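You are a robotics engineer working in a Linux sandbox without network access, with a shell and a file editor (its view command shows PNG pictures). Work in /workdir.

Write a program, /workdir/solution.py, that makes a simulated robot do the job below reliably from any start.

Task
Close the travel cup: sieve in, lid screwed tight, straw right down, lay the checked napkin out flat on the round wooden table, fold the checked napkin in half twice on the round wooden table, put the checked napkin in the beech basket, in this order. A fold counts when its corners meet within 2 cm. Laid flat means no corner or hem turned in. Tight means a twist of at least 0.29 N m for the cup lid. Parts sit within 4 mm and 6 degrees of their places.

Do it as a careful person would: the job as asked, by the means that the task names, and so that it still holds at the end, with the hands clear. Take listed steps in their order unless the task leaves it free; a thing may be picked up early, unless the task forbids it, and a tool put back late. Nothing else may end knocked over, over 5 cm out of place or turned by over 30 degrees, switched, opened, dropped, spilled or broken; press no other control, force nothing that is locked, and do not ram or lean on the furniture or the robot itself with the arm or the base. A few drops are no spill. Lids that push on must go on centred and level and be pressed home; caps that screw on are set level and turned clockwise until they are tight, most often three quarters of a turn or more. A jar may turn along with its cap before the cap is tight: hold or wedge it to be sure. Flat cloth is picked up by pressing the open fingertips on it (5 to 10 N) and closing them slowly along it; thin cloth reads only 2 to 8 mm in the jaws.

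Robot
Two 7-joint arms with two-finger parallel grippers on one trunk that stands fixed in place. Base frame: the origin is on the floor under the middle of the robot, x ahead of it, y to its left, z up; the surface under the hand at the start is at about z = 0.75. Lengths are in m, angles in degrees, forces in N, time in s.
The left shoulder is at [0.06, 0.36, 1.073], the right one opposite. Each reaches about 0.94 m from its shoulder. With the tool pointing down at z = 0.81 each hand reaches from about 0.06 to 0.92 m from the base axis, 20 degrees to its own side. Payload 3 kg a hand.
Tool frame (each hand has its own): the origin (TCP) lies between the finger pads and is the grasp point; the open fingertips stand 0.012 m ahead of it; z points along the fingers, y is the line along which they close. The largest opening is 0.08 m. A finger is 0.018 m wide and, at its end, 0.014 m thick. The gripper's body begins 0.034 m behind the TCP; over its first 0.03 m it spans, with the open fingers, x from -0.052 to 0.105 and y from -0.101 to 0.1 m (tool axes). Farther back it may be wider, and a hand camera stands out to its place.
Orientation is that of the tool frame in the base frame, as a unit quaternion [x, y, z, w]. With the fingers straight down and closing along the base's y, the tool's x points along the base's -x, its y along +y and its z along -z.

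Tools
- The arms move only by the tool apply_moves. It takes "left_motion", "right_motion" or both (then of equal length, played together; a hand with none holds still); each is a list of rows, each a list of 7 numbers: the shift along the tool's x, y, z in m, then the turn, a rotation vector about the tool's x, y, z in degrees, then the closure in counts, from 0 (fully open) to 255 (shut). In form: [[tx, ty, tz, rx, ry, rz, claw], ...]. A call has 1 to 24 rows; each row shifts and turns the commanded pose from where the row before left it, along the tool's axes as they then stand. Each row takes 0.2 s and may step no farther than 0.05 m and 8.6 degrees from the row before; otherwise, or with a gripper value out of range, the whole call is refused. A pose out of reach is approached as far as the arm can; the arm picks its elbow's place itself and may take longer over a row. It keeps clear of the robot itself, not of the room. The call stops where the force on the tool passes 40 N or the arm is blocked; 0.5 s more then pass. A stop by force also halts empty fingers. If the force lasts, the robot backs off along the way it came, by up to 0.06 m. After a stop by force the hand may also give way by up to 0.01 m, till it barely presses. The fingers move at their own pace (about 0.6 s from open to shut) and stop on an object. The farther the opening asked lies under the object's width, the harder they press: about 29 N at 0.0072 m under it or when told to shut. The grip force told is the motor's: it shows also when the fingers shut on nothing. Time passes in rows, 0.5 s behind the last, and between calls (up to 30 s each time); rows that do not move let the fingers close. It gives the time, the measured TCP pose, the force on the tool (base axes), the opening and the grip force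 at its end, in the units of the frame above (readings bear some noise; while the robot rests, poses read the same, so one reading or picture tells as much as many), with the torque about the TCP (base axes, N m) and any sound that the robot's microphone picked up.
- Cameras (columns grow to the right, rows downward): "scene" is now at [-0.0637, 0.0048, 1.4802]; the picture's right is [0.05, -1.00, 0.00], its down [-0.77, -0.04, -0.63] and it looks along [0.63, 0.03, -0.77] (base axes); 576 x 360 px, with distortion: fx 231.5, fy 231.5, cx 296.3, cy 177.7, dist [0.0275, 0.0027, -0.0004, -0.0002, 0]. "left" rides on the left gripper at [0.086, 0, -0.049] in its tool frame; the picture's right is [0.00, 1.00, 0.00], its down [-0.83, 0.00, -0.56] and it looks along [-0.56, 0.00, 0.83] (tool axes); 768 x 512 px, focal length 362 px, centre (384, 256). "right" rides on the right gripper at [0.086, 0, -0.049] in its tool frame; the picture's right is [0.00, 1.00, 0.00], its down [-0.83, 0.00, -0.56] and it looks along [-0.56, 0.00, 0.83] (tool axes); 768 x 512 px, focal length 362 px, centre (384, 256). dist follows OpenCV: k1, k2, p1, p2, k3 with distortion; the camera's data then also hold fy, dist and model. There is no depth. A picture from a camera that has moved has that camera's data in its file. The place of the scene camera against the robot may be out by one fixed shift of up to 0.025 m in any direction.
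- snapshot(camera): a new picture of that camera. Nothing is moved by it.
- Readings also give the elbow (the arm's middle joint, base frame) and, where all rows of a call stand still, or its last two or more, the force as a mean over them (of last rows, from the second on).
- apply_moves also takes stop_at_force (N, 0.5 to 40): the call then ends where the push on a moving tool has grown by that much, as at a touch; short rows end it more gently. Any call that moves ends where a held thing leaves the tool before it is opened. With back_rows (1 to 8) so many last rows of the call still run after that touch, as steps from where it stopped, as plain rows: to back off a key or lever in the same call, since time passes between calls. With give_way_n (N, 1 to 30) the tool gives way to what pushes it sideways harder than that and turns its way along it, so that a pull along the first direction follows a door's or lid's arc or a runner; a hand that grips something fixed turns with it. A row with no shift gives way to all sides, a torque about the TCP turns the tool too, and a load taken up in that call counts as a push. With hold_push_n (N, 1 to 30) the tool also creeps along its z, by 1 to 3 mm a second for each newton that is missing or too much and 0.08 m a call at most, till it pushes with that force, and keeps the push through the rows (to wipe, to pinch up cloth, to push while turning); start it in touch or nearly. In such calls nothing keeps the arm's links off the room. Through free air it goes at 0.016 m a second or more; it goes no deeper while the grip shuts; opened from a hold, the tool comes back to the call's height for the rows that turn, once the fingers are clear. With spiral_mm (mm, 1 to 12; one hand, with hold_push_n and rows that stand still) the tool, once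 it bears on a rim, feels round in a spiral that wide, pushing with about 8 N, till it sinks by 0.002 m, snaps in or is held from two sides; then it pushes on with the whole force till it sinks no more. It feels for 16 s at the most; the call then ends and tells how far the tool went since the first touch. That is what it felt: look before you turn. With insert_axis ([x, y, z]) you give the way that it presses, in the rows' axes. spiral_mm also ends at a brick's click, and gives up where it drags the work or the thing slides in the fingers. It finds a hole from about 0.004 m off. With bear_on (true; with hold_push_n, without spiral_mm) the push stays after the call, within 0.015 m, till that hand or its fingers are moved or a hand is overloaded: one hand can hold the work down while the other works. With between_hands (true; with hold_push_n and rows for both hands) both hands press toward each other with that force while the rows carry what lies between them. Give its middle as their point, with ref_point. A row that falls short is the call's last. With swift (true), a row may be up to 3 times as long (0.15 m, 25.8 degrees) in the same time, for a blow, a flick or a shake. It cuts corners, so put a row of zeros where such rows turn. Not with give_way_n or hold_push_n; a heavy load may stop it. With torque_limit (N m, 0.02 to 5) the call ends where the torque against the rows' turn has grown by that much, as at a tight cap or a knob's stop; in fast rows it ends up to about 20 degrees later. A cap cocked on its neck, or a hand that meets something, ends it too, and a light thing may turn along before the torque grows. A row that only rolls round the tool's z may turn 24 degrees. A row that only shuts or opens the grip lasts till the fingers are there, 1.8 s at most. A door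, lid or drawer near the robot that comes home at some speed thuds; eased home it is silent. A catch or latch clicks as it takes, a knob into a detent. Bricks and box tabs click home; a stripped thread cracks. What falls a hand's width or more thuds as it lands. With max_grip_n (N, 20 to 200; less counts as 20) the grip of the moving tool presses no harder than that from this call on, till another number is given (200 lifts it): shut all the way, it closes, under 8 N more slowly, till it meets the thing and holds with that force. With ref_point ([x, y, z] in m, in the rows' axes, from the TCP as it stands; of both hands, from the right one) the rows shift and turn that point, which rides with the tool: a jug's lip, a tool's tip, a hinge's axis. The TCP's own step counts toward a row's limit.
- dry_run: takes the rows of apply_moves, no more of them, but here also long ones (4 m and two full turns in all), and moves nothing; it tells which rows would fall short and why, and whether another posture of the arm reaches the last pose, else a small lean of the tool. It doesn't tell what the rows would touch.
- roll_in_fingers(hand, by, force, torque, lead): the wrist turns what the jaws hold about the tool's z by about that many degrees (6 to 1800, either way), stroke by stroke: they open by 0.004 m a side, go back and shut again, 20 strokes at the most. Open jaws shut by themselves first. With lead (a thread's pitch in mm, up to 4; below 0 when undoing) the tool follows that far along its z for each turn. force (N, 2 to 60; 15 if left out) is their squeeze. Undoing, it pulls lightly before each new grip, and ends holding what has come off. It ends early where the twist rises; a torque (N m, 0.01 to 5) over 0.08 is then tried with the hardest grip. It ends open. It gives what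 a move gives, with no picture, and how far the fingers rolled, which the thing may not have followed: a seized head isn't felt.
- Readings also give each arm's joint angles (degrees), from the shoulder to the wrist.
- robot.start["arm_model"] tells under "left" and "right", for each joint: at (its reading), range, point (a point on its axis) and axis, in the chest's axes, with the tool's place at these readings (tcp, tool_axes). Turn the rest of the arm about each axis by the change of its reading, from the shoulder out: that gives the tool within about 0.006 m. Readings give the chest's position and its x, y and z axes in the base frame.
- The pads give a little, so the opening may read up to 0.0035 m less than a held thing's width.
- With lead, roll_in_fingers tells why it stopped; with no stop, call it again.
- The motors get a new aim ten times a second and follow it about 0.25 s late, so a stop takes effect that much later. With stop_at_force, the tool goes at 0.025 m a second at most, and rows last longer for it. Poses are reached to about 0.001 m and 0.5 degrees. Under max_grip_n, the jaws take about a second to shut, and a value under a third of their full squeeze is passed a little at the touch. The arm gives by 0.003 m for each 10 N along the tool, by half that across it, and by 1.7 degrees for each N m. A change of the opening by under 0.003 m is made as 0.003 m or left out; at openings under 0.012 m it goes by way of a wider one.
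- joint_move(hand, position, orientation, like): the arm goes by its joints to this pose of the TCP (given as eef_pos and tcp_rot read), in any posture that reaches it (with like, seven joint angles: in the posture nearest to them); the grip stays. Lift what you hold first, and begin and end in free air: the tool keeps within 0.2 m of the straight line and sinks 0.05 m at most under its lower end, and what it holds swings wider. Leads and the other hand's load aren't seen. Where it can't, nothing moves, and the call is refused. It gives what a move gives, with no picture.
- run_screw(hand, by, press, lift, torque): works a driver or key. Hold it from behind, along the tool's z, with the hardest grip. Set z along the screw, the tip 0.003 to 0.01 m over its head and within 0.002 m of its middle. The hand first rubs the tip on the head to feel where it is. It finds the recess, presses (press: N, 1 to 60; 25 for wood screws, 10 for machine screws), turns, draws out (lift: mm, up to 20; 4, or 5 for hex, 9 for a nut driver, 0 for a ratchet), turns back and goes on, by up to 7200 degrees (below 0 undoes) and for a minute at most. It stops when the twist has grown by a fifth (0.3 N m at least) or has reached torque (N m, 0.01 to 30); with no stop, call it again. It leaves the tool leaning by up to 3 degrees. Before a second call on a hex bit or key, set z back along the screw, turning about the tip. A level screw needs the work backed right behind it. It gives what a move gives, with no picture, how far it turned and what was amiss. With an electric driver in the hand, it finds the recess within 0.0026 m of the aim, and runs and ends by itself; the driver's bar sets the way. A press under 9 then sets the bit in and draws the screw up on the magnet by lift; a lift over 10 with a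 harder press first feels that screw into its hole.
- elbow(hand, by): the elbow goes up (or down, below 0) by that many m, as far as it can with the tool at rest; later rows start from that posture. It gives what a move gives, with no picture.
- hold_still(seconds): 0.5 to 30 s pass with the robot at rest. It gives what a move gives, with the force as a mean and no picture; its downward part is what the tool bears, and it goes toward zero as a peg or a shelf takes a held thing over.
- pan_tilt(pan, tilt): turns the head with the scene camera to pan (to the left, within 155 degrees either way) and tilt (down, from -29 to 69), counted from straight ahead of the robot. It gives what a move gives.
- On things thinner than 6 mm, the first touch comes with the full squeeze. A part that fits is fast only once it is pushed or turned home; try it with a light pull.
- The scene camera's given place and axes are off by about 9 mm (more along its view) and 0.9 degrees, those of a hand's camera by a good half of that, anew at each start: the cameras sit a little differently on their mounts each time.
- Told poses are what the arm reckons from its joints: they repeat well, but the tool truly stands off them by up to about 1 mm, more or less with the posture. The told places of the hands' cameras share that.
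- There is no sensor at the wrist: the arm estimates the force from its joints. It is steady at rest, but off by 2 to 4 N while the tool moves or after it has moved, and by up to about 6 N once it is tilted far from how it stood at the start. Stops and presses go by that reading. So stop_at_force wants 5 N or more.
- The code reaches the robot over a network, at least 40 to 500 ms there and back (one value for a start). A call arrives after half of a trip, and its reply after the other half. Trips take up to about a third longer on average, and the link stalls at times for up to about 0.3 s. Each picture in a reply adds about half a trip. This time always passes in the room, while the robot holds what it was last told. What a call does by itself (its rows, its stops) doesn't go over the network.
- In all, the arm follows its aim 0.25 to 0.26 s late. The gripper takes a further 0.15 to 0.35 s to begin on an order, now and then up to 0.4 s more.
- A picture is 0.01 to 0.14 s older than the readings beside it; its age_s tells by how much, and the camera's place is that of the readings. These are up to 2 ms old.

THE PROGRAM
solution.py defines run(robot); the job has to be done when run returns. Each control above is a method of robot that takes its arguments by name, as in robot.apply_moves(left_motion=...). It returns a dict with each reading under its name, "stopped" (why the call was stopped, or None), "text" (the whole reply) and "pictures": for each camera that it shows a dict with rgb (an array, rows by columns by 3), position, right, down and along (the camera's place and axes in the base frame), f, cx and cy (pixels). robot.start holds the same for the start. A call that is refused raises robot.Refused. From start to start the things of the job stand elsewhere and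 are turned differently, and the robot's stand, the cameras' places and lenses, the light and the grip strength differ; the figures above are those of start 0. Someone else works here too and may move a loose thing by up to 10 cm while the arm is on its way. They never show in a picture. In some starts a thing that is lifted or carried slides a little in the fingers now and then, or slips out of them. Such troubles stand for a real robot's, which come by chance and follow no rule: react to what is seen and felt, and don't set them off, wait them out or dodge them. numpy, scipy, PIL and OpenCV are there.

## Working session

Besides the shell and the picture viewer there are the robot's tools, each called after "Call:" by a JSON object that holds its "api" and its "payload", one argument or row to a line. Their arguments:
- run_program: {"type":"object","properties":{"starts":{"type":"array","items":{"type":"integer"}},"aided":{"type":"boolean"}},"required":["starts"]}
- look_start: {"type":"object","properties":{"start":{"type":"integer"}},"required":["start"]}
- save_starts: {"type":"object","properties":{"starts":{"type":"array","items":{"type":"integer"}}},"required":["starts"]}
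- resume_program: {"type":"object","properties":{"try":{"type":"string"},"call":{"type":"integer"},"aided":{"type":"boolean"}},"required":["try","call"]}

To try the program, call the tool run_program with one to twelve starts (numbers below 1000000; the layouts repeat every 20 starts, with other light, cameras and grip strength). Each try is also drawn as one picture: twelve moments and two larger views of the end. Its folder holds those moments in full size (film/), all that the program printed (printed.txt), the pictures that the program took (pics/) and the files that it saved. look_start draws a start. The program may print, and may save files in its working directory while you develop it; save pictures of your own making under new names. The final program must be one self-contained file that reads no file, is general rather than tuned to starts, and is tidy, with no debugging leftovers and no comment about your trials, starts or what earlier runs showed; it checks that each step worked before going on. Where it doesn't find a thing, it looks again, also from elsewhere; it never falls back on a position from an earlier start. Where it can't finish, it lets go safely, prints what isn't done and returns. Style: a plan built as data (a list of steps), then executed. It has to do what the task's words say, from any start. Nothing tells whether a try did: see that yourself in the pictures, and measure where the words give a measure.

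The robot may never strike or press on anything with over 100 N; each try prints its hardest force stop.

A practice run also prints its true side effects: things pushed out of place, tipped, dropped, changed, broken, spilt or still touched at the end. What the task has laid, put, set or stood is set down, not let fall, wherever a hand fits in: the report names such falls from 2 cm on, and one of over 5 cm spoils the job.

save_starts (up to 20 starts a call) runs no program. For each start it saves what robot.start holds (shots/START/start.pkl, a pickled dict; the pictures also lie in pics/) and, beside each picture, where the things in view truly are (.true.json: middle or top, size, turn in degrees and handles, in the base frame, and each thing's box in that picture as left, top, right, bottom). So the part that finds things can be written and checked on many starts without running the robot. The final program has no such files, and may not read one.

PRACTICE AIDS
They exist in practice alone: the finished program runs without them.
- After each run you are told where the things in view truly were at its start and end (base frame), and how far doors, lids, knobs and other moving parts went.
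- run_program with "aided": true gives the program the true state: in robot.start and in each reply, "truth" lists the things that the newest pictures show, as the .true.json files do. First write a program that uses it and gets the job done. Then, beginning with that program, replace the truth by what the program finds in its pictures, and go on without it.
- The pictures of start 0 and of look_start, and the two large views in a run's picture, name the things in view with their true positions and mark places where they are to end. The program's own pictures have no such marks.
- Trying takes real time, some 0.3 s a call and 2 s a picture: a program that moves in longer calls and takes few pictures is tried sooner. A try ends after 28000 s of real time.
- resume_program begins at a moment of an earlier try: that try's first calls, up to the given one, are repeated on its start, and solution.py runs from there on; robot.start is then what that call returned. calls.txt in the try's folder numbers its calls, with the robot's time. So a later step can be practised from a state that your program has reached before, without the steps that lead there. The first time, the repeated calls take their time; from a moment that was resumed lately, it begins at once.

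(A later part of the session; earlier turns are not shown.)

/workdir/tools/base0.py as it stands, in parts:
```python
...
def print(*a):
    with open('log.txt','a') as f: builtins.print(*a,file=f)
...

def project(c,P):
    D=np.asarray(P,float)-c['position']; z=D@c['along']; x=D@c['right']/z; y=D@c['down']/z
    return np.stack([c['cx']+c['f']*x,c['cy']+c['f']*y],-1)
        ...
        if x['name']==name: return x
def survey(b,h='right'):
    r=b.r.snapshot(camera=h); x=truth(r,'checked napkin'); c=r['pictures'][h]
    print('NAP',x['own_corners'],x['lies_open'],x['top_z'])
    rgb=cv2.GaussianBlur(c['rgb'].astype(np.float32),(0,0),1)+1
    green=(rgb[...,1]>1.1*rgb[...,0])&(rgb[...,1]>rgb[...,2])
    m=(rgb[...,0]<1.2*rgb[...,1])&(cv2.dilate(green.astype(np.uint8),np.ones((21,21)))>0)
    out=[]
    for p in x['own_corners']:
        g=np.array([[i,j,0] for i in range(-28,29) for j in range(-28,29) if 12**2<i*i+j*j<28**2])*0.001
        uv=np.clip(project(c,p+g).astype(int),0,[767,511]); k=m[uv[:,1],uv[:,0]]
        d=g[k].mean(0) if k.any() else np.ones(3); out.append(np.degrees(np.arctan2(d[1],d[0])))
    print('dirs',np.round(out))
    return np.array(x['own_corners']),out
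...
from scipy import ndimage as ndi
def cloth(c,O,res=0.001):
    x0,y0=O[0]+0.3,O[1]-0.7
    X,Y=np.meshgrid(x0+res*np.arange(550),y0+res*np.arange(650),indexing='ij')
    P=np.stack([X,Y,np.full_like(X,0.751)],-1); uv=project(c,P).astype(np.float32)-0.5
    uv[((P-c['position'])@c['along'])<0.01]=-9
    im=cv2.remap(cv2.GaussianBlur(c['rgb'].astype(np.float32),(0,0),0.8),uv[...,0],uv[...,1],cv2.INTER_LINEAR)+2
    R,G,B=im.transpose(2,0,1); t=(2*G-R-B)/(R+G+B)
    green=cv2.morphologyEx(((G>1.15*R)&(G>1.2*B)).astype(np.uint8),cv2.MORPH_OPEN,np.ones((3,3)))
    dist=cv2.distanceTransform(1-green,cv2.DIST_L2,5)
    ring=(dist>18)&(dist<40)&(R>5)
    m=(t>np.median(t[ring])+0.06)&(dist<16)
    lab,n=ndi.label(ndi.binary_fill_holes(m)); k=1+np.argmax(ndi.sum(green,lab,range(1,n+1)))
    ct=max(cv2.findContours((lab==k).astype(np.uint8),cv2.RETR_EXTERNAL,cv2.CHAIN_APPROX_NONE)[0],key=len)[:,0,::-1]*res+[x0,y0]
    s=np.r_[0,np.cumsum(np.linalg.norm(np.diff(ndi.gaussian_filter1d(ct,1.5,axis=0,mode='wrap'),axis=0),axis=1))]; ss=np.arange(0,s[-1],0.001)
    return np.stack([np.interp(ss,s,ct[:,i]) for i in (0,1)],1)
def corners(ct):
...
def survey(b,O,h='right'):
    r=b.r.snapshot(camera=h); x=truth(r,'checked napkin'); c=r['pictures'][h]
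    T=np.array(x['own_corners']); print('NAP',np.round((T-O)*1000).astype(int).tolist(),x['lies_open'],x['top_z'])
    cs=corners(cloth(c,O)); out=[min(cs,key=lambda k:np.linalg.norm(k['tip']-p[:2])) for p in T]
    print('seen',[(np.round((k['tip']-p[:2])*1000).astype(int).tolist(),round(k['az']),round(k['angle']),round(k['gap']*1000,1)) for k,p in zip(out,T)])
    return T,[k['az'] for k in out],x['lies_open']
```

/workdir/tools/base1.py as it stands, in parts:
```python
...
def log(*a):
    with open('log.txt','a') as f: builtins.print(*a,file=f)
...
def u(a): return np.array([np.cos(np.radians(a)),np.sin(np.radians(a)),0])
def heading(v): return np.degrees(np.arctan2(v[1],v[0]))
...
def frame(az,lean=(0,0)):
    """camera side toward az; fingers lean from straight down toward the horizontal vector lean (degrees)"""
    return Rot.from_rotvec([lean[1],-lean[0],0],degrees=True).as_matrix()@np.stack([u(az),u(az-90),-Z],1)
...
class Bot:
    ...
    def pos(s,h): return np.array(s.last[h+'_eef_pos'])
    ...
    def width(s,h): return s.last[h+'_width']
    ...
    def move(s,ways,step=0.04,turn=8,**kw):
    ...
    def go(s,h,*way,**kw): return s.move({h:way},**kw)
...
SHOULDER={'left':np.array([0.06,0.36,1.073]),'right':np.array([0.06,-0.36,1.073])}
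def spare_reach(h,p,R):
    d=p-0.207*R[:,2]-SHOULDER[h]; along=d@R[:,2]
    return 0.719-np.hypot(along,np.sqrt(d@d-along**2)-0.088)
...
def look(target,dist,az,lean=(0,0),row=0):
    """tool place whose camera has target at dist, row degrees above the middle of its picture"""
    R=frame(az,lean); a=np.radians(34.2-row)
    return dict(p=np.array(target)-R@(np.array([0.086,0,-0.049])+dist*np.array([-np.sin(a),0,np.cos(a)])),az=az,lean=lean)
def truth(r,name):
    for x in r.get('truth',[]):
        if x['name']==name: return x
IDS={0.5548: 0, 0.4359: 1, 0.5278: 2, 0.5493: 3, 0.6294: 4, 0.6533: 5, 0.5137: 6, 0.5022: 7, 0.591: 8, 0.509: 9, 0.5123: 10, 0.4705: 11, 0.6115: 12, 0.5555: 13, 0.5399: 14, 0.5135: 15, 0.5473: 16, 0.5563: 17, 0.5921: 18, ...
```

View /workdir/tmp/m.png

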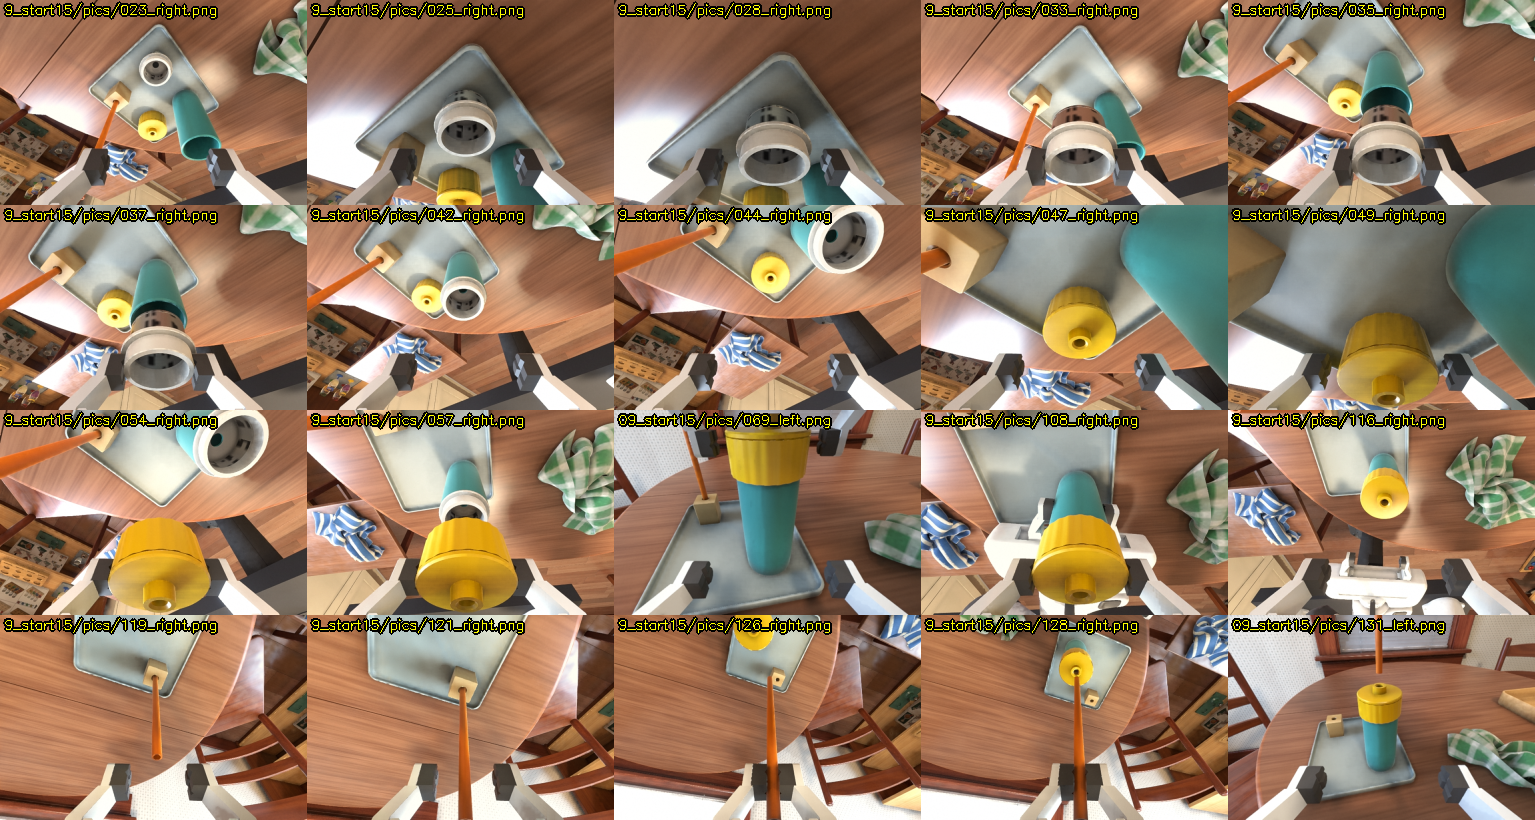

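```bash
cd /workdir
python3 - <<'EOF'
s=open('/workdir/tools/base0.py').read()
a=s.index('def project('); b=s.index('def truth(')
c=s.index('def cloth('); d=s.rindex('def survey(')
open('/workdir/tools/cloth1.py','w').write(s[a:b]+s[c:d]+'''
def reaching(h,p,az,lean=(0,0),spare=0.008):
    out=(p-SHOULDER[h])[:2]; out/=np.linalg.norm(out)
    ts=np.arange(0,66,1.); sp=np.array([spare_reach(h,p,frame(az,lean+t*out)) for t in ts])
    t=ts[np.argmax(sp>=spare)] if sp.max()>=spare else ts[np.argmax(sp)]
    return dict(p=p,az=az,lean=lean+t*out)
''')
EOF
cat > tmp/e10.py <<'EOF'
# variant: layout, (e, w, closing), release, fold2, basket
V={0:('A',(0.006,0.03,'steps'),0,'std',1),2:('A',(0.006,0.03,'slow'),1,'lay',1),4:('A',(-0.003,0.03,'slow'),2,'std',0),
   3:('B',(0.006,0.03,'steps'),0,'two',1),6:('B',(0.006,0.03,'slow'),1,'two',0),8:('B',(0.006,0.022,'one'),2,'two',2),14:('B',(0.008,0.04,'steps'),1,'two',1),
   5:('B',(0.006,0.03,'one'),2,'two',1),15:('B',(0.003,0.026,'slow'),0,'two',0),1:('B',(0.006,0.036,'slow'),2,'two',1)}
def run(robot):
    b=Bot(robot); LR=('left','right'); SG={'left':1,'right':-1}
    lay,(E,W,mode),rel,f2,bk=V[IDS[robot.start['left_eef_pos'][0]]]
    O=np.array(truth(robot.start,'round wooden table')['top'])-[0.833,-0.381,0.75]
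    say=lambda *a: builtins.print(*a,end='; ')
    def at(*p): return O+np.array(p)
    def mm(v): return np.round(np.array(v)*1000).astype(int).tolist()
    def nap(cam='scene'):
        r=robot.snapshot(camera=cam); x=truth(r,'checked napkin')
        if x is None: return nap()
        T=np.array(x['own_corners']); log('NAP',cam,mm(T-O),x['lies_open'],x['top_z'],mm(np.array(x['corners'])-O)); return T,x,r['pictures'][cam]
    S=0.012
    def grab(h,c,phi,side,need=0.0005,e=None,w=None,az=None):
        e=E if e is None else e; w=w or W
        az=phi+90*(side or SG[h]) if az is None else az
        for k in range(3):
            p=c+(e+w/2)*u(phi)-side*S*u(phi+90); p[2]=0.762
            b.go(h,dict(p=p+0.07*Z,az=az,lean=(0,0),w=w),dict(p=p+0.012*Z))
            b.go(h,dict(p=p-0.008*Z),step=0.004,stop_at_force=5); z=b.pos(h)[2]
            if z>0.776: say('high',z); raise StopIteration
            if mode=='steps': b.go(h,dict(n=2),dict(w=0.013,n=int((w-0.013)/0.004)),dict(w=0),dict(n=2),hold_push_n=7,max_grip_n=200)
            else: b.go(h,dict(n=2),dict(w=0),dict(n=2),hold_push_n=7,max_grip_n=20 if mode=='slow' else 200)
            b.go(h,dict(z=0.78))
            say(h[0],b.width(h),b.last[h+'_grasp_force']); robot.snapshot(camera=h)
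            if b.width(h)>need: return
            b.go(h,dict(z=0.79,w=w)); w+=0.005; e+=0.003
        raise StopIteration
    OFF=E+W-0.006      # hem to jaws, along the cloth
    def release(hs,phi):
        if rel==0: way=[dict(z=0.780),dict(w=W+0.01),dict(n=1)]
        if rel==1: way=[dict(z=0.770),dict(d=0.004*u(phi)-0.005*Z),dict(w=W+0.02,n=3),dict(n=1)]
        if rel==2: way=[dict(z=0.770),dict(w=W),dict(d=-0.02*u(phi)-0.003*Z)]
        b.move({h:way+[dict(z=0.80)] for h in hs},step=0.01)
    def pair(c,z,phi,half,spread=0):
        return {h:reaching(h,np.r_[(c+SG[h]*half*u(phi+90))[:2],z],phi+90*SG[h],-SG[h]*spread*u(phi+90)[:2]) for h in LR}
    def fly(keys,step=0.025,spread=0):
        # keys: (centre, z, phi, half)
        K=np.array([np.r_[c[:2],z,phi,half] for c,z,phi,half in keys]); pts=[K[0]]
        for a,c in zip(K,K[1:]): pts+=list(np.linspace(a,c,2+int((np.linalg.norm((c-a)[:3])+abs(c[3]-a[3])*0.003)/step))[1:])
        ps=[pair(np.r_[k[:2],0],k[2],k[3],k[4],spread) for k in pts]
        stop=b.move({h:[p[h] for p in ps] for h in LR},step=step*1.5)
        if stop: say(stop[:80]); raise StopIteration
        for h in LR:
            d=np.linalg.norm(b.pos(h)-ps[-1][h]['p'])
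            if d>0.005: say('short',h[0],round(d,3))
    view=look(at(0.56,-0.37,0.75),0.36,180,-24*u(180)[:2],8)
    def clear():
        b.move({h:[dict(d=0.12*Z,w=0.08)] for h in LR})
        b.move({'left':[dict(p=at(0.36,0.03,1.0),lean=(0,0))],'right':[dict(z=1.0),view]})
    def layfold(c,phi,half,L,spread,pairs):
        # c: middle of the hem when done
        top=0.762+L
        c0=(b.pos('left')+b.pos('right'))/2; phi0=heading(b.pos('left')-b.pos('right'))-90
        fly([(c0,0.80,phi0,half),(c0+0.04*u(phi0),0.90,phi0,half),(c0+0.06*u(phi0),top+0.025,phi0,half)],spread=spread); nap()
        fly([(c0+0.06*u(phi0),top+0.025,phi0,half),(c-0.01*u(phi),top+0.02,phi,half)],spread=spread); b.move({h:[dict(n=4)] for h in LR}); nap()
        fly([(c-0.01*u(phi),top+0.02,phi,half),(c+0.005*u(phi),top-0.015,phi,half),(c+0.06*u(phi),top-0.06,phi,half),(c+0.185*u(phi),top-0.17,phi,half)],0.02,spread)
        nap('left'); T,_,_=nap('right')
        if pairs: return T
        return T
    try:
        b.move({'left':[dict(p=at(0.40,0.05,1.0),az=100)],'right':[dict(p=at(0.46,-0.35,0.95),az=240)]})
        grab('right',at(0.457,-0.339,0.75),-30,1,az=240)
        b.go('right',dict(p=at(0.46,-0.33,0.80)),dict(p=at(0.455,-0.25,0.80),turn=20),dict(p=at(0.455,-0.22,0.785)),step=0.02)
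        release(['right'],-10)
        b.go('right',dict(z=0.95,w=0.08),view)
        T,x,pic=nap('right'); cs=corners(cloth(pic,O)); a=[min(cs,key=lambda k:np.linalg.norm(k['tip']-p[:2]))['az'] for p in T]; log('dirs',a)
        b.move({'left':[dict(p=at(0.42,-0.2,0.98),az=90)],'right':[dict(p=at(0.47,-0.55,0.92),az=270,lean=(0,0))]})
        grab('left',T[3],a[3]+45,1); grab('right',T[2],a[2]-45,-1)
        g=0.165-S-0.004; Y=-0.367; L=0.33-OFF
        fly([(at(0.46,Y,0),0.84,0,g-0.012),(at(0.48,Y,0),1.13,0,g),(at(0.735,Y,0),1.10,0,g)],0.03); nap()
        fly([(at(0.735,Y,0),1.10,0,g),(at(0.725,Y,0),1.055,0,g),(at(0.60,Y,0),0.965,0,g),(at(0.50,Y,0),0.865,0,g),(at(0.445,Y,0),0.80,0,g),(at(0.43,Y,0),0.78,0,g)]); nap('left'); nap('right')
        release(LR,0); clear()
        T,x,_=nap('right'); say('FLAT',x['lies_open'],mm(T-O))
        if x['lies_open']<0.88: return
        phi=heading(T[3]-T[2])-90
        b.move({'left':[dict(p=at(0.42,-0.2,0.98),az=90)],'right':[dict(p=at(0.42,-0.53,0.92),az=270,lean=(0,0))]})
        grab('left',T[3],phi,1); grab('right',T[2],phi,-1)
        phi,c=(0,at(0.41,Y,0)) if lay=='A' else (70,at(0.40,-0.335,0)+0.165*u(-20))
        T=layfold(c,phi,g,L,0,None)
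        c1=(T[0]+T[1])/2; phi1=heading(T[0]-T[1])-90; say('hem',mm(c1-c)[:2],round(phi1-phi),mm(np.linalg.norm(T[0]-T[1])))
        fly([(c+0.185*u(phi),0.762+L-0.17,phi,g),(c1+0.10*u(phi1),0.855,phi1,g),(c1+(OFF+0.01)*u(phi1),0.795,phi1,g),(c1+(OFF-0.005)*u(phi1),0.782,phi1,g)],0.02); nap('left'); nap('right')
        release(LR,phi1); clear()
        T,x,_=nap('right'); say('FOLD1',mm(T[3]-T[0]),mm(T[2]-T[1]))
        NL=(T[0]+T[3])/2; NR=(T[1]+T[2])/2; phi=heading(NL-NR)-90
        if f2=='two':
            g=0.165/2-S-0.002; FL=NL+0.162*u(phi)
            b.move({'left':[dict(p=at(0.42,-0.12,0.98),az=phi)],'right':[dict(p=at(0.40,-0.45,0.92),az=phi+180,lean=(0,0))]})
            grab('left',FL,phi-90,1,0.002); b.go('left',dict(lean=20*u(phi+180),z=0.79))
            grab('right',NL,phi-90,-1,0.002)
            c=at(0.39,-0.352,0); T=layfold(c,0,g,L,12,None)
            c1=(T[1]+T[2])/2; say('hem2',mm(c1-c+0.0825*u(90))[:2]); c1=c1+0.081*u(90)
            fly([(c+0.185*u(0),0.762+L-0.17,0,g),(c1+0.10*u(0),0.857,0,g),(c1+(OFF+0.01)*u(0),0.797,0,g),(c1+(OFF-0.005)*u(0),0.784,0,g)],0.02,12); nap('left'); nap('right')
            release(LR,0); clear(); stack=-1
        else:
            m=NR+0.081*u(phi); to=NL+0.081*u(phi); d=u(phi+90)
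            b.go('right',dict(p=m+0.2*Z,az=phi+180,lean=(0,0)))
            grab('right',m,phi+90,0,0.002,az=phi+180)
            def P(s,z): return dict(p=np.r_[(m+s*d)[:2],z])
            if f2=='std':
                b.go('right',P(0.05,0.82),P(0.12,0.87),step=0.02); nap('right'); b.go('right',P(0.18,0.875),P(0.25,0.83),step=0.02); nap('right'); b.go('right',P(0.29,0.795),P(0.315,0.78),step=0.02); nap('right'); release(['right'],phi-90)
            else:
                b.go('right',P(0.05,0.9),P(0.1,0.762+L+0.02),P(0.05,0.762+L+0.02),dict(n=4),step=0.025); nap(); b.go('right',P(0.06,0.762+L-0.015),P(0.235,0.762+L-0.17),step=0.02); nap('right')
                b.go('right',P(0.15,0.855),P(0.06+OFF,0.795),P(0.045+OFF,0.782),step=0.02); nap('right'); release(['right'],phi+90)
            b.go('right',dict(z=0.95,w=0.08),view)
        T,x,_=nap('right'); say('FOLD2',mm(T-T.mean(0)))
        if f2!='two': return
        K=T.mean(0)
        if bk==0:
            grab('right',K+0.005*u(45),45,0,0.004,e=0.012,w=0.04,az=315); hang=0.19
            b.go('right',dict(p=K+0.05*u(45)+0.25*Z),dict(p=at(0.73,-0.575,1.0)),dict(n=4),step=0.025); nap()
            b.go('right',dict(p=at(0.725,-0.58,0.767+hang-0.01)),dict(p=at(0.60,-0.705,0.80)),dict(p=at(0.595,-0.71,0.785)),step=0.02)
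        else:
            m=K+0.081*u(90)+(0.16 if bk==1 else 0.11)*u(0)
            grab('right',m,180,0,0.004,e=0.004,w=0.04 if bk==1 else 0.06,az=270); hang=0.13 if bk==1 else 0.06
            b.go('right',dict(p=m+0.04*u(180)+0.22*Z),dict(p=at(0.57,-0.656,0.96)),dict(n=4),step=0.025); nap()
            b.go('right',dict(p=at(0.57 if bk==1 else 0.61,-0.656,0.767+hang)),dict(p=at(0.695 if bk==1 else 0.66,-0.656,0.795)),dict(z=0.785),step=0.02)
        nap('right'); b.go('right',dict(w=0.05),dict(n=1),dict(z=0.85)); b.go('right',look(at(0.65,-0.656,0.75),0.3,180,-24*u(180)[:2],8))
        T,x,_=nap('right'); say('BASKET',mm(T-T.mean(0)))
    except StopIteration: say('gave up')
EOF
cat tools/base1.py tools/cloth1.py tmp/e10.py > solution.py; python3 -m py_compile solution.py; python3 - <<'EOF'
import sys; sys.path.insert(0,'/workdir/tools')
exec(open('/workdir/tools/base1.py').read()); exec(open('/workdir/tools/cloth1.py').read())
v=look(np.array([0.56,-0.37,0.75]),0.36,180,-24*u(180)[:2],8); print(v, frame(v['az'],v['lean'])@[-.5623,0,.827])
v=look(np.array([0.56,-0.37,0.75]),0.36,180,24*u(180)[:2],8); print(v, frame(v['az'],v['lean'])@[-.5623,0,.827])
for O in ((0,0,0),(.05,-.05,0),(.1,0,0)):
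  for p in ((.735,-.218,1.1),(.725,-.218,1.055),(.6,-.218,.965),(.41,-.345,.78),(.41,-.345,1.08),(.575,-.28,.89)):
    r=reaching('left',np.array(p)+O,90); print(O,p,round(np.linalg.norm(r['lean'])),round(spare_reach('left',r['p'],frame(90,r['lean'])),3))
EOF
```

```text
{'p': array([ 0.3819, -0.37  ,  0.9707]), 'az': 180, 'lean': array([24., -0.])} [ 0.8501 -0.     -0.5268]
{'p': array([ 0.6048, -0.37  ,  1.03  ]), 'az': 180, 'lean': array([-24.,   0.])} [ 0.1773 -0.     -0.9842]
(0, 0, 0) (0.735, -0.218, 1.1) 36 0.009
(0, 0, 0) (0.725, -0.218, 1.055) 31 0.011
(0, 0, 0) (0.6, -0.218, 0.965) 0 0.009
(0, 0, 0) (0.41, -0.345, 0.78) 0 0.015
(0, 0, 0) (0.41, -0.345, 1.08) 6 0.011
(0, 0, 0) (0.575, -0.28, 0.89) 7 0.01
(0.05, -0.05, 0) (0.735, -0.218, 1.1) 65 -0.016
(0.05, -0.05, 0) (0.725, -0.218, 1.055) 65 -0.008
(0.05, -0.05, 0) (0.6, -0.218, 0.965) 20 0.009
(0.05, -0.05, 0) (0.41, -0.345, 0.78) 21 0.009
(0.05, -0.05, 0) (0.41, -0.345, 1.08) 24 0.011
(0.05, -0.05, 0) (0.575, -0.28, 0.89) 32 0.009
(0.1, 0, 0) (0.735, -0.218, 1.1) 65 -0.024
(0.1, 0, 0) (0.725, -0.218, 1.055) 65 -0.015
(0.1, 0, 0) (0.6, -0.218, 0.965) 21 0.011
(0.1, 0, 0) (0.41, -0.345, 0.78) 14 0.009
(0.1, 0, 0) (0.41, -0.345, 1.08) 19 0.011
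(0.1, 0, 0) (0.575, -0.28, 0.89) 30 0.01
```

```bash
cd /workdir && python3 - <<'EOF'
s=open('tmp/e10.py').read()
s=s.replace("-24*u(180)","24*u(180)")
s=s.replace("        fly([(at(0.46,Y,0),0.84","""        X=0.735
        while spare_reach('left',at(X,Y+g,1.09),frame(90,reaching('left',at(X,Y+g,1.09),90)['lean']))<0.003: X-=0.005
        fly([(at(0.46,Y,0),0.84""").replace("at(0.735,Y,0),1.10","at(X,Y,0),1.09").replace("at(0.725,Y,0)","at(X-0.003,Y,0)")
open('tmp/e10.py','w').write(s)
EOF
cat tools/base1.py tools/cloth1.py tmp/e10.py > solution.py; python3 -m py_compile solution.py
```

```text
(no output)
```

Call:
{"api": "run_program", "payload": {
  "starts": [0,2,4,3,6,8,14,5,15,1],
  "aided": true
}}

```text
start 0: the program ran to its end; ended at 62 s after 34 calls; force stops 1, the hardest at 40 N; side effects: picnic napkin is still touched; picture: runs/010_start0/film.png
truly, at the start (base frame, m): travel cup middle [0.611, -0.141, 0.814], turned -90.0 degrees; pip sieve middle [0.708, -0.143, 0.773], turned -90.0 degrees; drinking straw middle [0.711, -0.056, 0.849], turned -90.0 degrees; cup lid middle [0.611, -0.054, 0.774], turned -90.0 degrees; checked napkin middle [0.548, -0.379, 0.767], its own corners [[0.65, -0.32, 0.752], [0.642, -0.41, 0.751], [0.563, -0.534, 0.751], [0.457, -0.339, 0.752]], 32% lying open; round wooden table top [0.833, -0.381, 0.75], turned -90.0 degrees; beech basket inside top [0.651, -0.656, 0.755], turned -90.0 degrees; cup tray middle [0.656, -0.101, 0.772], turned -90.0 degrees
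truly, at the end (base frame, m): travel cup middle [0.611, -0.141, 0.814], turned -90.0 degrees; pip sieve middle [0.708, -0.143, 0.773], turned -90.0 degrees; drinking straw middle [0.711, -0.056, 0.849], turned -90.0 degrees; cup lid middle [0.611, -0.054, 0.774], turned -90.0 degrees; checked napkin middle [0.483, -0.261, 0.825], its own corners [[0.564, -0.2, 0.751], [0.556, -0.363, 0.751], [0.521, -0.337, 0.76], [0.434, -0.229, 0.858]], 23% lying open; beech basket middle [0.651, -0.656, 0.77], turned -90.0 degrees; cup tray middle [0.656, -0.101, 0.772], turned -90.0 degrees
r 0.0 22.8; r 0.0016 29.6; l 0.0018 29.3; r 0.0 22.4; r 0.0016 28.6; stopped in row 10 (right hand): the force on the tool passed its limit at 40 N (; gave up;

start 2: the program ran to its end; ended at 97 s after 54 calls; force stops 1, the hardest at 40 N; side effects: none; picture: runs/010_start2/film.png
truly, at the start (base frame, m): travel cup middle [0.611, -0.141, 0.814], turned -90.0 degrees; pip sieve middle [0.708, -0.143, 0.773], turned -90.0 degrees; drinking straw middle [0.711, -0.056, 0.849], turned -90.0 degrees; cup lid middle [0.611, -0.054, 0.774], turned -90.0 degrees; checked napkin middle [0.548, -0.379, 0.767], its own corners [[0.65, -0.32, 0.752], [0.642, -0.41, 0.751], [0.563, -0.534, 0.751], [0.457, -0.339, 0.752]], 32% lying open; round wooden table top [0.833, -0.381, 0.75], turned -90.0 degrees; beech basket inside top [0.651, -0.656, 0.755], turned -90.0 degrees; cup tray middle [0.656, -0.101, 0.772], turned -90.0 degrees
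truly, at the end (base frame, m): travel cup middle [0.611, -0.141, 0.814], turned -90.0 degrees; pip sieve middle [0.708, -0.143, 0.773], turned -90.0 degrees; drinking straw middle [0.711, -0.056, 0.849], turned -90.0 degrees; cup lid middle [0.611, -0.054, 0.774], turned -90.0 degrees; checked napkin middle [0.491, -0.319, 0.757], its own corners [[0.596, -0.224, 0.752], [0.665, -0.415, 0.751], [0.396, -0.527, 0.751], [0.399, -0.232, 0.751]], 65% lying open; round wooden table top [0.833, -0.381, 0.75], turned -90.0 degrees; beech basket inside top [0.651, -0.656, 0.755], turned -90.0 degrees; cup tray middle [0.656, -0.101, 0.772], turned -90.0 degrees; beech basket middle [0.651, -0.656, 0.77], turned -90.0 degrees
r 0.0 14.3; r 0.0019 22.4; l 0.0 8.2; l 0.0022 21.0; r 0.0 17.8; r 0.0 0.0; r 0.0022 20.6; short l 0.007; short r 0.01; short l 0.008; short r 0.005; FLAT 0.65 [[596, -224, 752], [665, -415, 751], [396, -527, 751], [399, -232, 751]];

start 4: the program ran to its end; ended at 200 s after 101 calls; force stops 0; side effects: none; picture: runs/010_start4/film.png
truly, at the start (base frame, m): travel cup middle [0.611, -0.091, 0.814], turned -90.0 degrees; pip sieve middle [0.708, -0.093, 0.773], turned -90.0 degrees; drinking straw middle [0.711, -0.006, 0.849], turned -90.0 degrees; cup lid middle [0.611, -0.004, 0.774], turned -90.0 degrees; checked napkin middle [0.548, -0.329, 0.767], its own corners [[0.65, -0.27, 0.752], [0.642, -0.36, 0.751], [0.563, -0.484, 0.751], [0.457, -0.289, 0.752]], 32% lying open; round wooden table top [0.833, -0.331, 0.75], turned -90.0 degrees; beech basket inside top [0.651, -0.606, 0.755], turned -90.0 degrees
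truly, at the end (base frame, m): travel cup middle [0.611, -0.091, 0.814], turned -90.0 degrees; pip sieve middle [0.708, -0.093, 0.773], turned -90.0 degrees; drinking straw middle [0.711, -0.006, 0.849], turned -90.0 degrees; cup lid middle [0.611, -0.004, 0.774], turned -90.0 degrees; checked napkin middle [0.495, -0.234, 0.758], its own corners [[0.432, -0.152, 0.751], [0.508, -0.349, 0.751], [0.464, -0.112, 0.76], [0.449, -0.17, 0.751]], 27% lying open; round wooden table top [0.833, -0.331, 0.75], turned -90.0 degrees; beech basket inside top [0.651, -0.606, 0.755], turned -90.0 degrees; cup tray middle [0.656, -0.051, 0.772], turned -90.0 degrees; beech basket middle [0.651, -0.606, 0.77], turned -90.0 degrees
r 0.0 0.1; r 0.0 12.4; r 0.0021 23.0; l 0.0018 23.2; r 0.0018 22.9; FLAT 0.95 [[738, -192, 751], [725, -521, 751], [406, -523, 751], [413, -206, 751]]; l 0.0018 22.7; r 0.0 0.7; r 0.0021 21.8; hem [9, 3] -6 325; FOLD1 [22, -13, 1] [11, 10, 1]; r 0.0018 23.1; r 0.0018 22.7; r 0.0021 21.7; FOLD2 [[-31, 44, -2], [45, -153, -2], [1, 84, 7], [-14, 26, -2]];

start 3: the program ran to its end; ended at 91 s after 40 calls; force stops 0; side effects: picnic napkin is still touched; picture: runs/010_start3/film.png
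truly, at the start (base frame, m): travel cup middle [0.611, -0.141, 0.814], turned -90.0 degrees; pip sieve middle [0.708, -0.143, 0.773], turned -90.0 degrees; drinking straw middle [0.711, -0.056, 0.849], turned -90.0 degrees; cup lid middle [0.611, -0.054, 0.774], turned -90.0 degrees; checked napkin middle [0.548, -0.379, 0.767], its own corners [[0.65, -0.32, 0.752], [0.642, -0.41, 0.751], [0.563, -0.534, 0.751], [0.457, -0.339, 0.752]], 32% lying open; round wooden table top [0.833, -0.381, 0.75], turned -90.0 degrees; beech basket inside top [0.651, -0.656, 0.755], turned -90.0 degrees; cup tray middle [0.656, -0.101, 0.772], turned -90.0 degrees
truly, at the end (base frame, m): travel cup middle [0.611, -0.141, 0.814], turned -90.0 degrees; cup lid middle [0.611, -0.054, 0.774], turned -90.0 degrees; checked napkin middle [0.519, -0.28, 0.777], its own corners [[0.644, -0.292, 0.776], [0.651, -0.384, 0.751], [0.433, -0.39, 0.751], [0.432, -0.221, 0.768]], 41% lying open; beech basket middle [0.651, -0.656, 0.77], turned -90.0 degrees; cup tray middle [0.656, -0.101, 0.772], turned -90.0 degrees
r 0.0 27.7; r 0.0017 34.5; l 0.0015 35.1; r 0.0 26.8; r 0.0 26.9; r 0.0023 4.1; stopped in row 3 (right hand): the held thing left the tool; the commanded pose ; gave up;

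start 6: the program ran to its end; ended at 64 s after 34 calls; force stops 1, the hardest at 40 N; side effects: picnic napkin is still touched; picture: runs/010_start6/film.png
truly, at the start (base frame, m): travel cup middle [0.611, -0.141, 0.814], turned -90.0 degrees; pip sieve middle [0.708, -0.143, 0.773], turned -90.0 degrees; drinking straw middle [0.711, -0.056, 0.849], turned -90.0 degrees; cup lid middle [0.611, -0.054, 0.774], turned -90.0 degrees; checked napkin middle [0.548, -0.379, 0.767], its own corners [[0.65, -0.32, 0.752], [0.642, -0.41, 0.751], [0.563, -0.534, 0.751], [0.457, -0.339, 0.752]], 32% lying open; round wooden table top [0.833, -0.381, 0.75], turned -90.0 degrees; beech basket inside top [0.651, -0.656, 0.755], turned -90.0 degrees; cup tray middle [0.656, -0.101, 0.772], turned -90.0 degrees
truly, at the end (base frame, m): travel cup middle [0.611, -0.141, 0.814], turned -90.0 degrees; cup lid middle [0.611, -0.054, 0.774], turned -90.0 degrees; checked napkin middle [0.524, -0.346, 0.772], its own corners [[0.65, -0.31, 0.765], [0.674, -0.388, 0.751], [0.454, -0.511, 0.826], [0.438, -0.243, 0.753]], 45% lying open; beech basket middle [0.651, -0.656, 0.77], turned -90.0 degrees; cup tray middle [0.656, -0.101, 0.772], turned -90.0 degrees
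r 0.0 17.4; r 0.0018 21.7; l 0.0021 4.9; r 0.0 16.3; r 0.002 22.0; stopped in row 7 (left hand): the held thing left the tool; the commanded pose i; gave up;

start 8: the program ran to its end; ended at 89 s after 46 calls; force stops 0; side effects: picnic napkin is still touched; picture: runs/010_start8/film.png
truly, at the start (base frame, m): travel cup middle [0.611, -0.141, 0.814], turned -90.0 degrees; pip sieve middle [0.708, -0.143, 0.773], turned -90.0 degrees; drinking straw middle [0.711, -0.056, 0.849], turned -90.0 degrees; cup lid middle [0.611, -0.054, 0.774], turned -90.0 degrees; checked napkin middle [0.548, -0.379, 0.767], its own corners [[0.65, -0.32, 0.752], [0.642, -0.41, 0.751], [0.563, -0.534, 0.751], [0.457, -0.339, 0.752]], 32% lying open; round wooden table top [0.833, -0.381, 0.75], turned -90.0 degrees; beech basket inside top [0.651, -0.656, 0.755], turned -90.0 degrees; cup tray middle [0.656, -0.101, 0.772], turned -90.0 degrees
truly, at the end (base frame, m): travel cup middle [0.611, -0.141, 0.814], turned -90.0 degrees; checked napkin middle [0.507, -0.295, 0.761], its own corners [[0.639, -0.261, 0.775], [0.649, -0.367, 0.751], [0.426, -0.473, 0.751], [0.403, -0.191, 0.752]], 50% lying open; round wooden table top [0.833, -0.381, 0.75], turned -90.0 degrees; beech basket middle [0.651, -0.656, 0.77], turned -90.0 degrees
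r 0.0 17.5; r 0.0 17.1; r 0.0021 21.9; l 0.0016 21.9; r 0.0 17.4; r 0.0 7.1; r 0.0 17.2; gave up;

start 14: the program ran to its end; ended at 71 s after 30 calls; force stops 0; side effects: none; picture: runs/010_start14/film.png
truly, at the start (base frame, m): travel cup middle [0.611, -0.141, 0.814], turned -90.0 degrees; pip sieve middle [0.708, -0.143, 0.773], turned -90.0 degrees; drinking straw middle [0.711, -0.056, 0.849], turned -90.0 degrees; cup lid middle [0.611, -0.054, 0.774], turned -90.0 degrees; checked napkin middle [0.548, -0.379, 0.767], its own corners [[0.65, -0.32, 0.752], [0.642, -0.41, 0.751], [0.563, -0.534, 0.751], [0.457, -0.339, 0.752]], 32% lying open; round wooden table top [0.833, -0.381, 0.75], turned -90.0 degrees; beech basket inside top [0.651, -0.656, 0.755], turned -90.0 degrees; cup tray middle [0.656, -0.101, 0.772], turned -90.0 degrees
truly, at the end (base frame, m): travel cup middle [0.611, -0.141, 0.814], turned -90.0 degrees; pip sieve middle [0.708, -0.143, 0.773], turned -90.0 degrees; drinking straw middle [0.711, -0.056, 0.849], turned -90.0 degrees; cup lid middle [0.611, -0.054, 0.774], turned -90.0 degrees; checked napkin middle [0.532, -0.318, 0.758], its own corners [[0.673, -0.192, 0.751], [0.702, -0.405, 0.751], [0.386, -0.486, 0.751], [0.452, -0.22, 0.752]], 65% lying open; round wooden table top [0.833, -0.381, 0.75], turned -90.0 degrees; beech basket inside top [0.651, -0.656, 0.755], turned -90.0 degrees; cup tray middle [0.656, -0.101, 0.772], turned -90.0 degrees; beech basket middle [0.651, -0.656, 0.77], turned -90.0 degrees
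r 0.0015 28.2; l 0.0022 28.3; r 0.0015 28.3; short l 0.009; short r 0.011; short l 0.012; short r 0.008; FLAT 0.65 [[673, -192, 751], [702, -405, 751], [386, -486, 751], [452, -220, 752]];

start 5: the program ran to its end; ended at 76 s after 36 calls; force stops 0; side effects: none; picture: runs/010_start5/film.png
truly, at the start (base frame, m): travel cup middle [0.661, -0.191, 0.814], turned -90.0 degrees; pip sieve middle [0.758, -0.193, 0.773], turned -90.0 degrees; drinking straw middle [0.761, -0.106, 0.849], turned -90.0 degrees; cup lid middle [0.661, -0.104, 0.774], turned -90.0 degrees; checked napkin middle [0.598, -0.429, 0.767], its own corners [[0.7, -0.37, 0.752], [0.692, -0.46, 0.751], [0.613, -0.584, 0.751], [0.507, -0.389, 0.752]], 32% lying open; round wooden table top [0.883, -0.431, 0.75], turned -90.0 degrees; beech basket inside top [0.701, -0.706, 0.755], turned -90.0 degrees
truly, at the end (base frame, m): travel cup middle [0.661, -0.191, 0.814], turned -90.0 degrees; pip sieve middle [0.758, -0.193, 0.773], turned -90.0 degrees; drinking straw middle [0.761, -0.106, 0.849], turned -90.0 degrees; cup lid middle [0.661, -0.104, 0.774], turned -90.0 degrees; checked napkin middle [0.614, -0.277, 0.765], its own corners [[0.749, -0.298, 0.765], [0.779, -0.284, 0.756], [0.638, -0.297, 0.755], [0.538, -0.189, 0.751]], 33% lying open; round wooden table top [0.883, -0.431, 0.75], turned -90.0 degrees; beech basket inside top [0.701, -0.706, 0.755], turned -90.0 degrees; cup tray middle [0.706, -0.151, 0.772], turned -90.0 degrees; beech basket middle [0.701, -0.706, 0.77], turned -90.0 degrees
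r 0.0 33.7; r 0.0017 43.2; l 0.0065 18.4; r 0.0007 0.1; FLAT 0.33 [[699, -248, 765], [729, -234, 756], [588, -247, 755], [488, -139, 751]];

start 15: the program ran to its end; ended at 92 s after 46 calls; force stops 0; side effects: picnic napkin is still touched; picture: runs/010_start15/film.png
truly, at the start (base frame, m): travel cup middle [0.711, -0.141, 0.814], turned -90.0 degrees; pip sieve middle [0.808, -0.143, 0.773], turned -90.0 degrees; drinking straw middle [0.811, -0.056, 0.849], turned -90.0 degrees; cup lid middle [0.711, -0.054, 0.774], turned -90.0 degrees; checked napkin middle [0.648, -0.379, 0.767], its own corners [[0.75, -0.32, 0.752], [0.742, -0.41, 0.751], [0.663, -0.534, 0.751], [0.557, -0.339, 0.752]], 32% lying open; round wooden table top [0.933, -0.381, 0.75], turned -90.0 degrees; beech basket inside top [0.751, -0.656, 0.755], turned -90.0 degrees; cup tray middle [0.756, -0.101, 0.772], turned -90.0 degrees; blue striped towel middle [0.505, 0.299, 0.619], its own corners [[0.395, 0.35, 0.601], [0.428, 0.234, 0.601], [0.59, 0.3, 0.638], [0.619, 0.356, 0.603]], 25% lying open
truly, at the end (base frame, m): travel cup middle [0.711, -0.141, 0.814], turned -90.0 degrees; pip sieve middle [0.808, -0.143, 0.773], turned -90.0 degrees; drinking straw middle [0.811, -0.056, 0.849], turned -90.0 degrees; cup lid middle [0.711, -0.054, 0.774], turned -90.0 degrees; checked napkin middle [0.581, -0.46, 0.861], its own corners [[0.583, -0.284, 0.774], [0.599, -0.542, 0.775], [0.572, -0.525, 1.063], [0.59, -0.548, 0.773]], 25% lying open; round wooden table top [0.933, -0.381, 0.75], turned -90.0 degrees; beech basket middle [0.751, -0.656, 0.77], turned -90.0 degrees; cup tray middle [0.756, -0.101, 0.772], turned -90.0 degrees
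r 0.0 0.1; r 0.0 0.1; r 0.0108 18.3; l 0.0018 22.0; r 0.0 28.0; r 0.0 27.9; r 0.0018 22.0; stopped in row 13 (left hand): the held thing left the tool; the commanded pose ; gave up;

start 1: the program ran to its end; ended at 55 s after 28 calls; force stops 0; side effects: picnic napkin is still touched; picture: runs/010_start1/film.png
truly, at the start (base frame, m): travel cup middle [0.661, -0.041, 0.814], turned -90.0 degrees; pip sieve middle [0.758, -0.043, 0.773], turned -90.0 degrees; drinking straw middle [0.761, 0.044, 0.849], turned -90.0 degrees; cup lid middle [0.661, 0.046, 0.774], turned -90.0 degrees; checked napkin middle [0.598, -0.279, 0.767], its own corners [[0.7, -0.22, 0.752], [0.692, -0.31, 0.751], [0.613, -0.434, 0.751], [0.507, -0.239, 0.752]], 32% lying open; round wooden table top [0.883, -0.281, 0.75], turned -90.0 degrees; beech basket inside top [0.701, -0.556, 0.755], turned -90.0 degrees; cup tray middle [0.706, -0.001, 0.772], turned -90.0 degrees
truly, at the end (base frame, m): travel cup middle [0.661, -0.041, 0.814], turned -90.0 degrees; pip sieve middle [0.758, -0.043, 0.773], turned -90.0 degrees; drinking straw middle [0.761, 0.044, 0.849], turned -90.0 degrees; cup lid middle [0.661, 0.046, 0.774], turned -90.0 degrees; checked napkin middle [0.569, -0.175, 0.796], its own corners [[0.693, -0.192, 0.771], [0.678, -0.296, 0.751], [0.486, -0.265, 0.751], [0.479, -0.1, 0.804]], 34% lying open; beech basket middle [0.701, -0.556, 0.77], turned -90.0 degrees; cup tray middle [0.706, -0.001, 0.772], turned -90.0 degrees
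r 0.0014 18.8; l 0.0022 18.1; r 0.0 0.6; r 0.0022 18.1; stopped in row 6 (right hand): the held thing left the tool; the commanded pose ; gave up;
```

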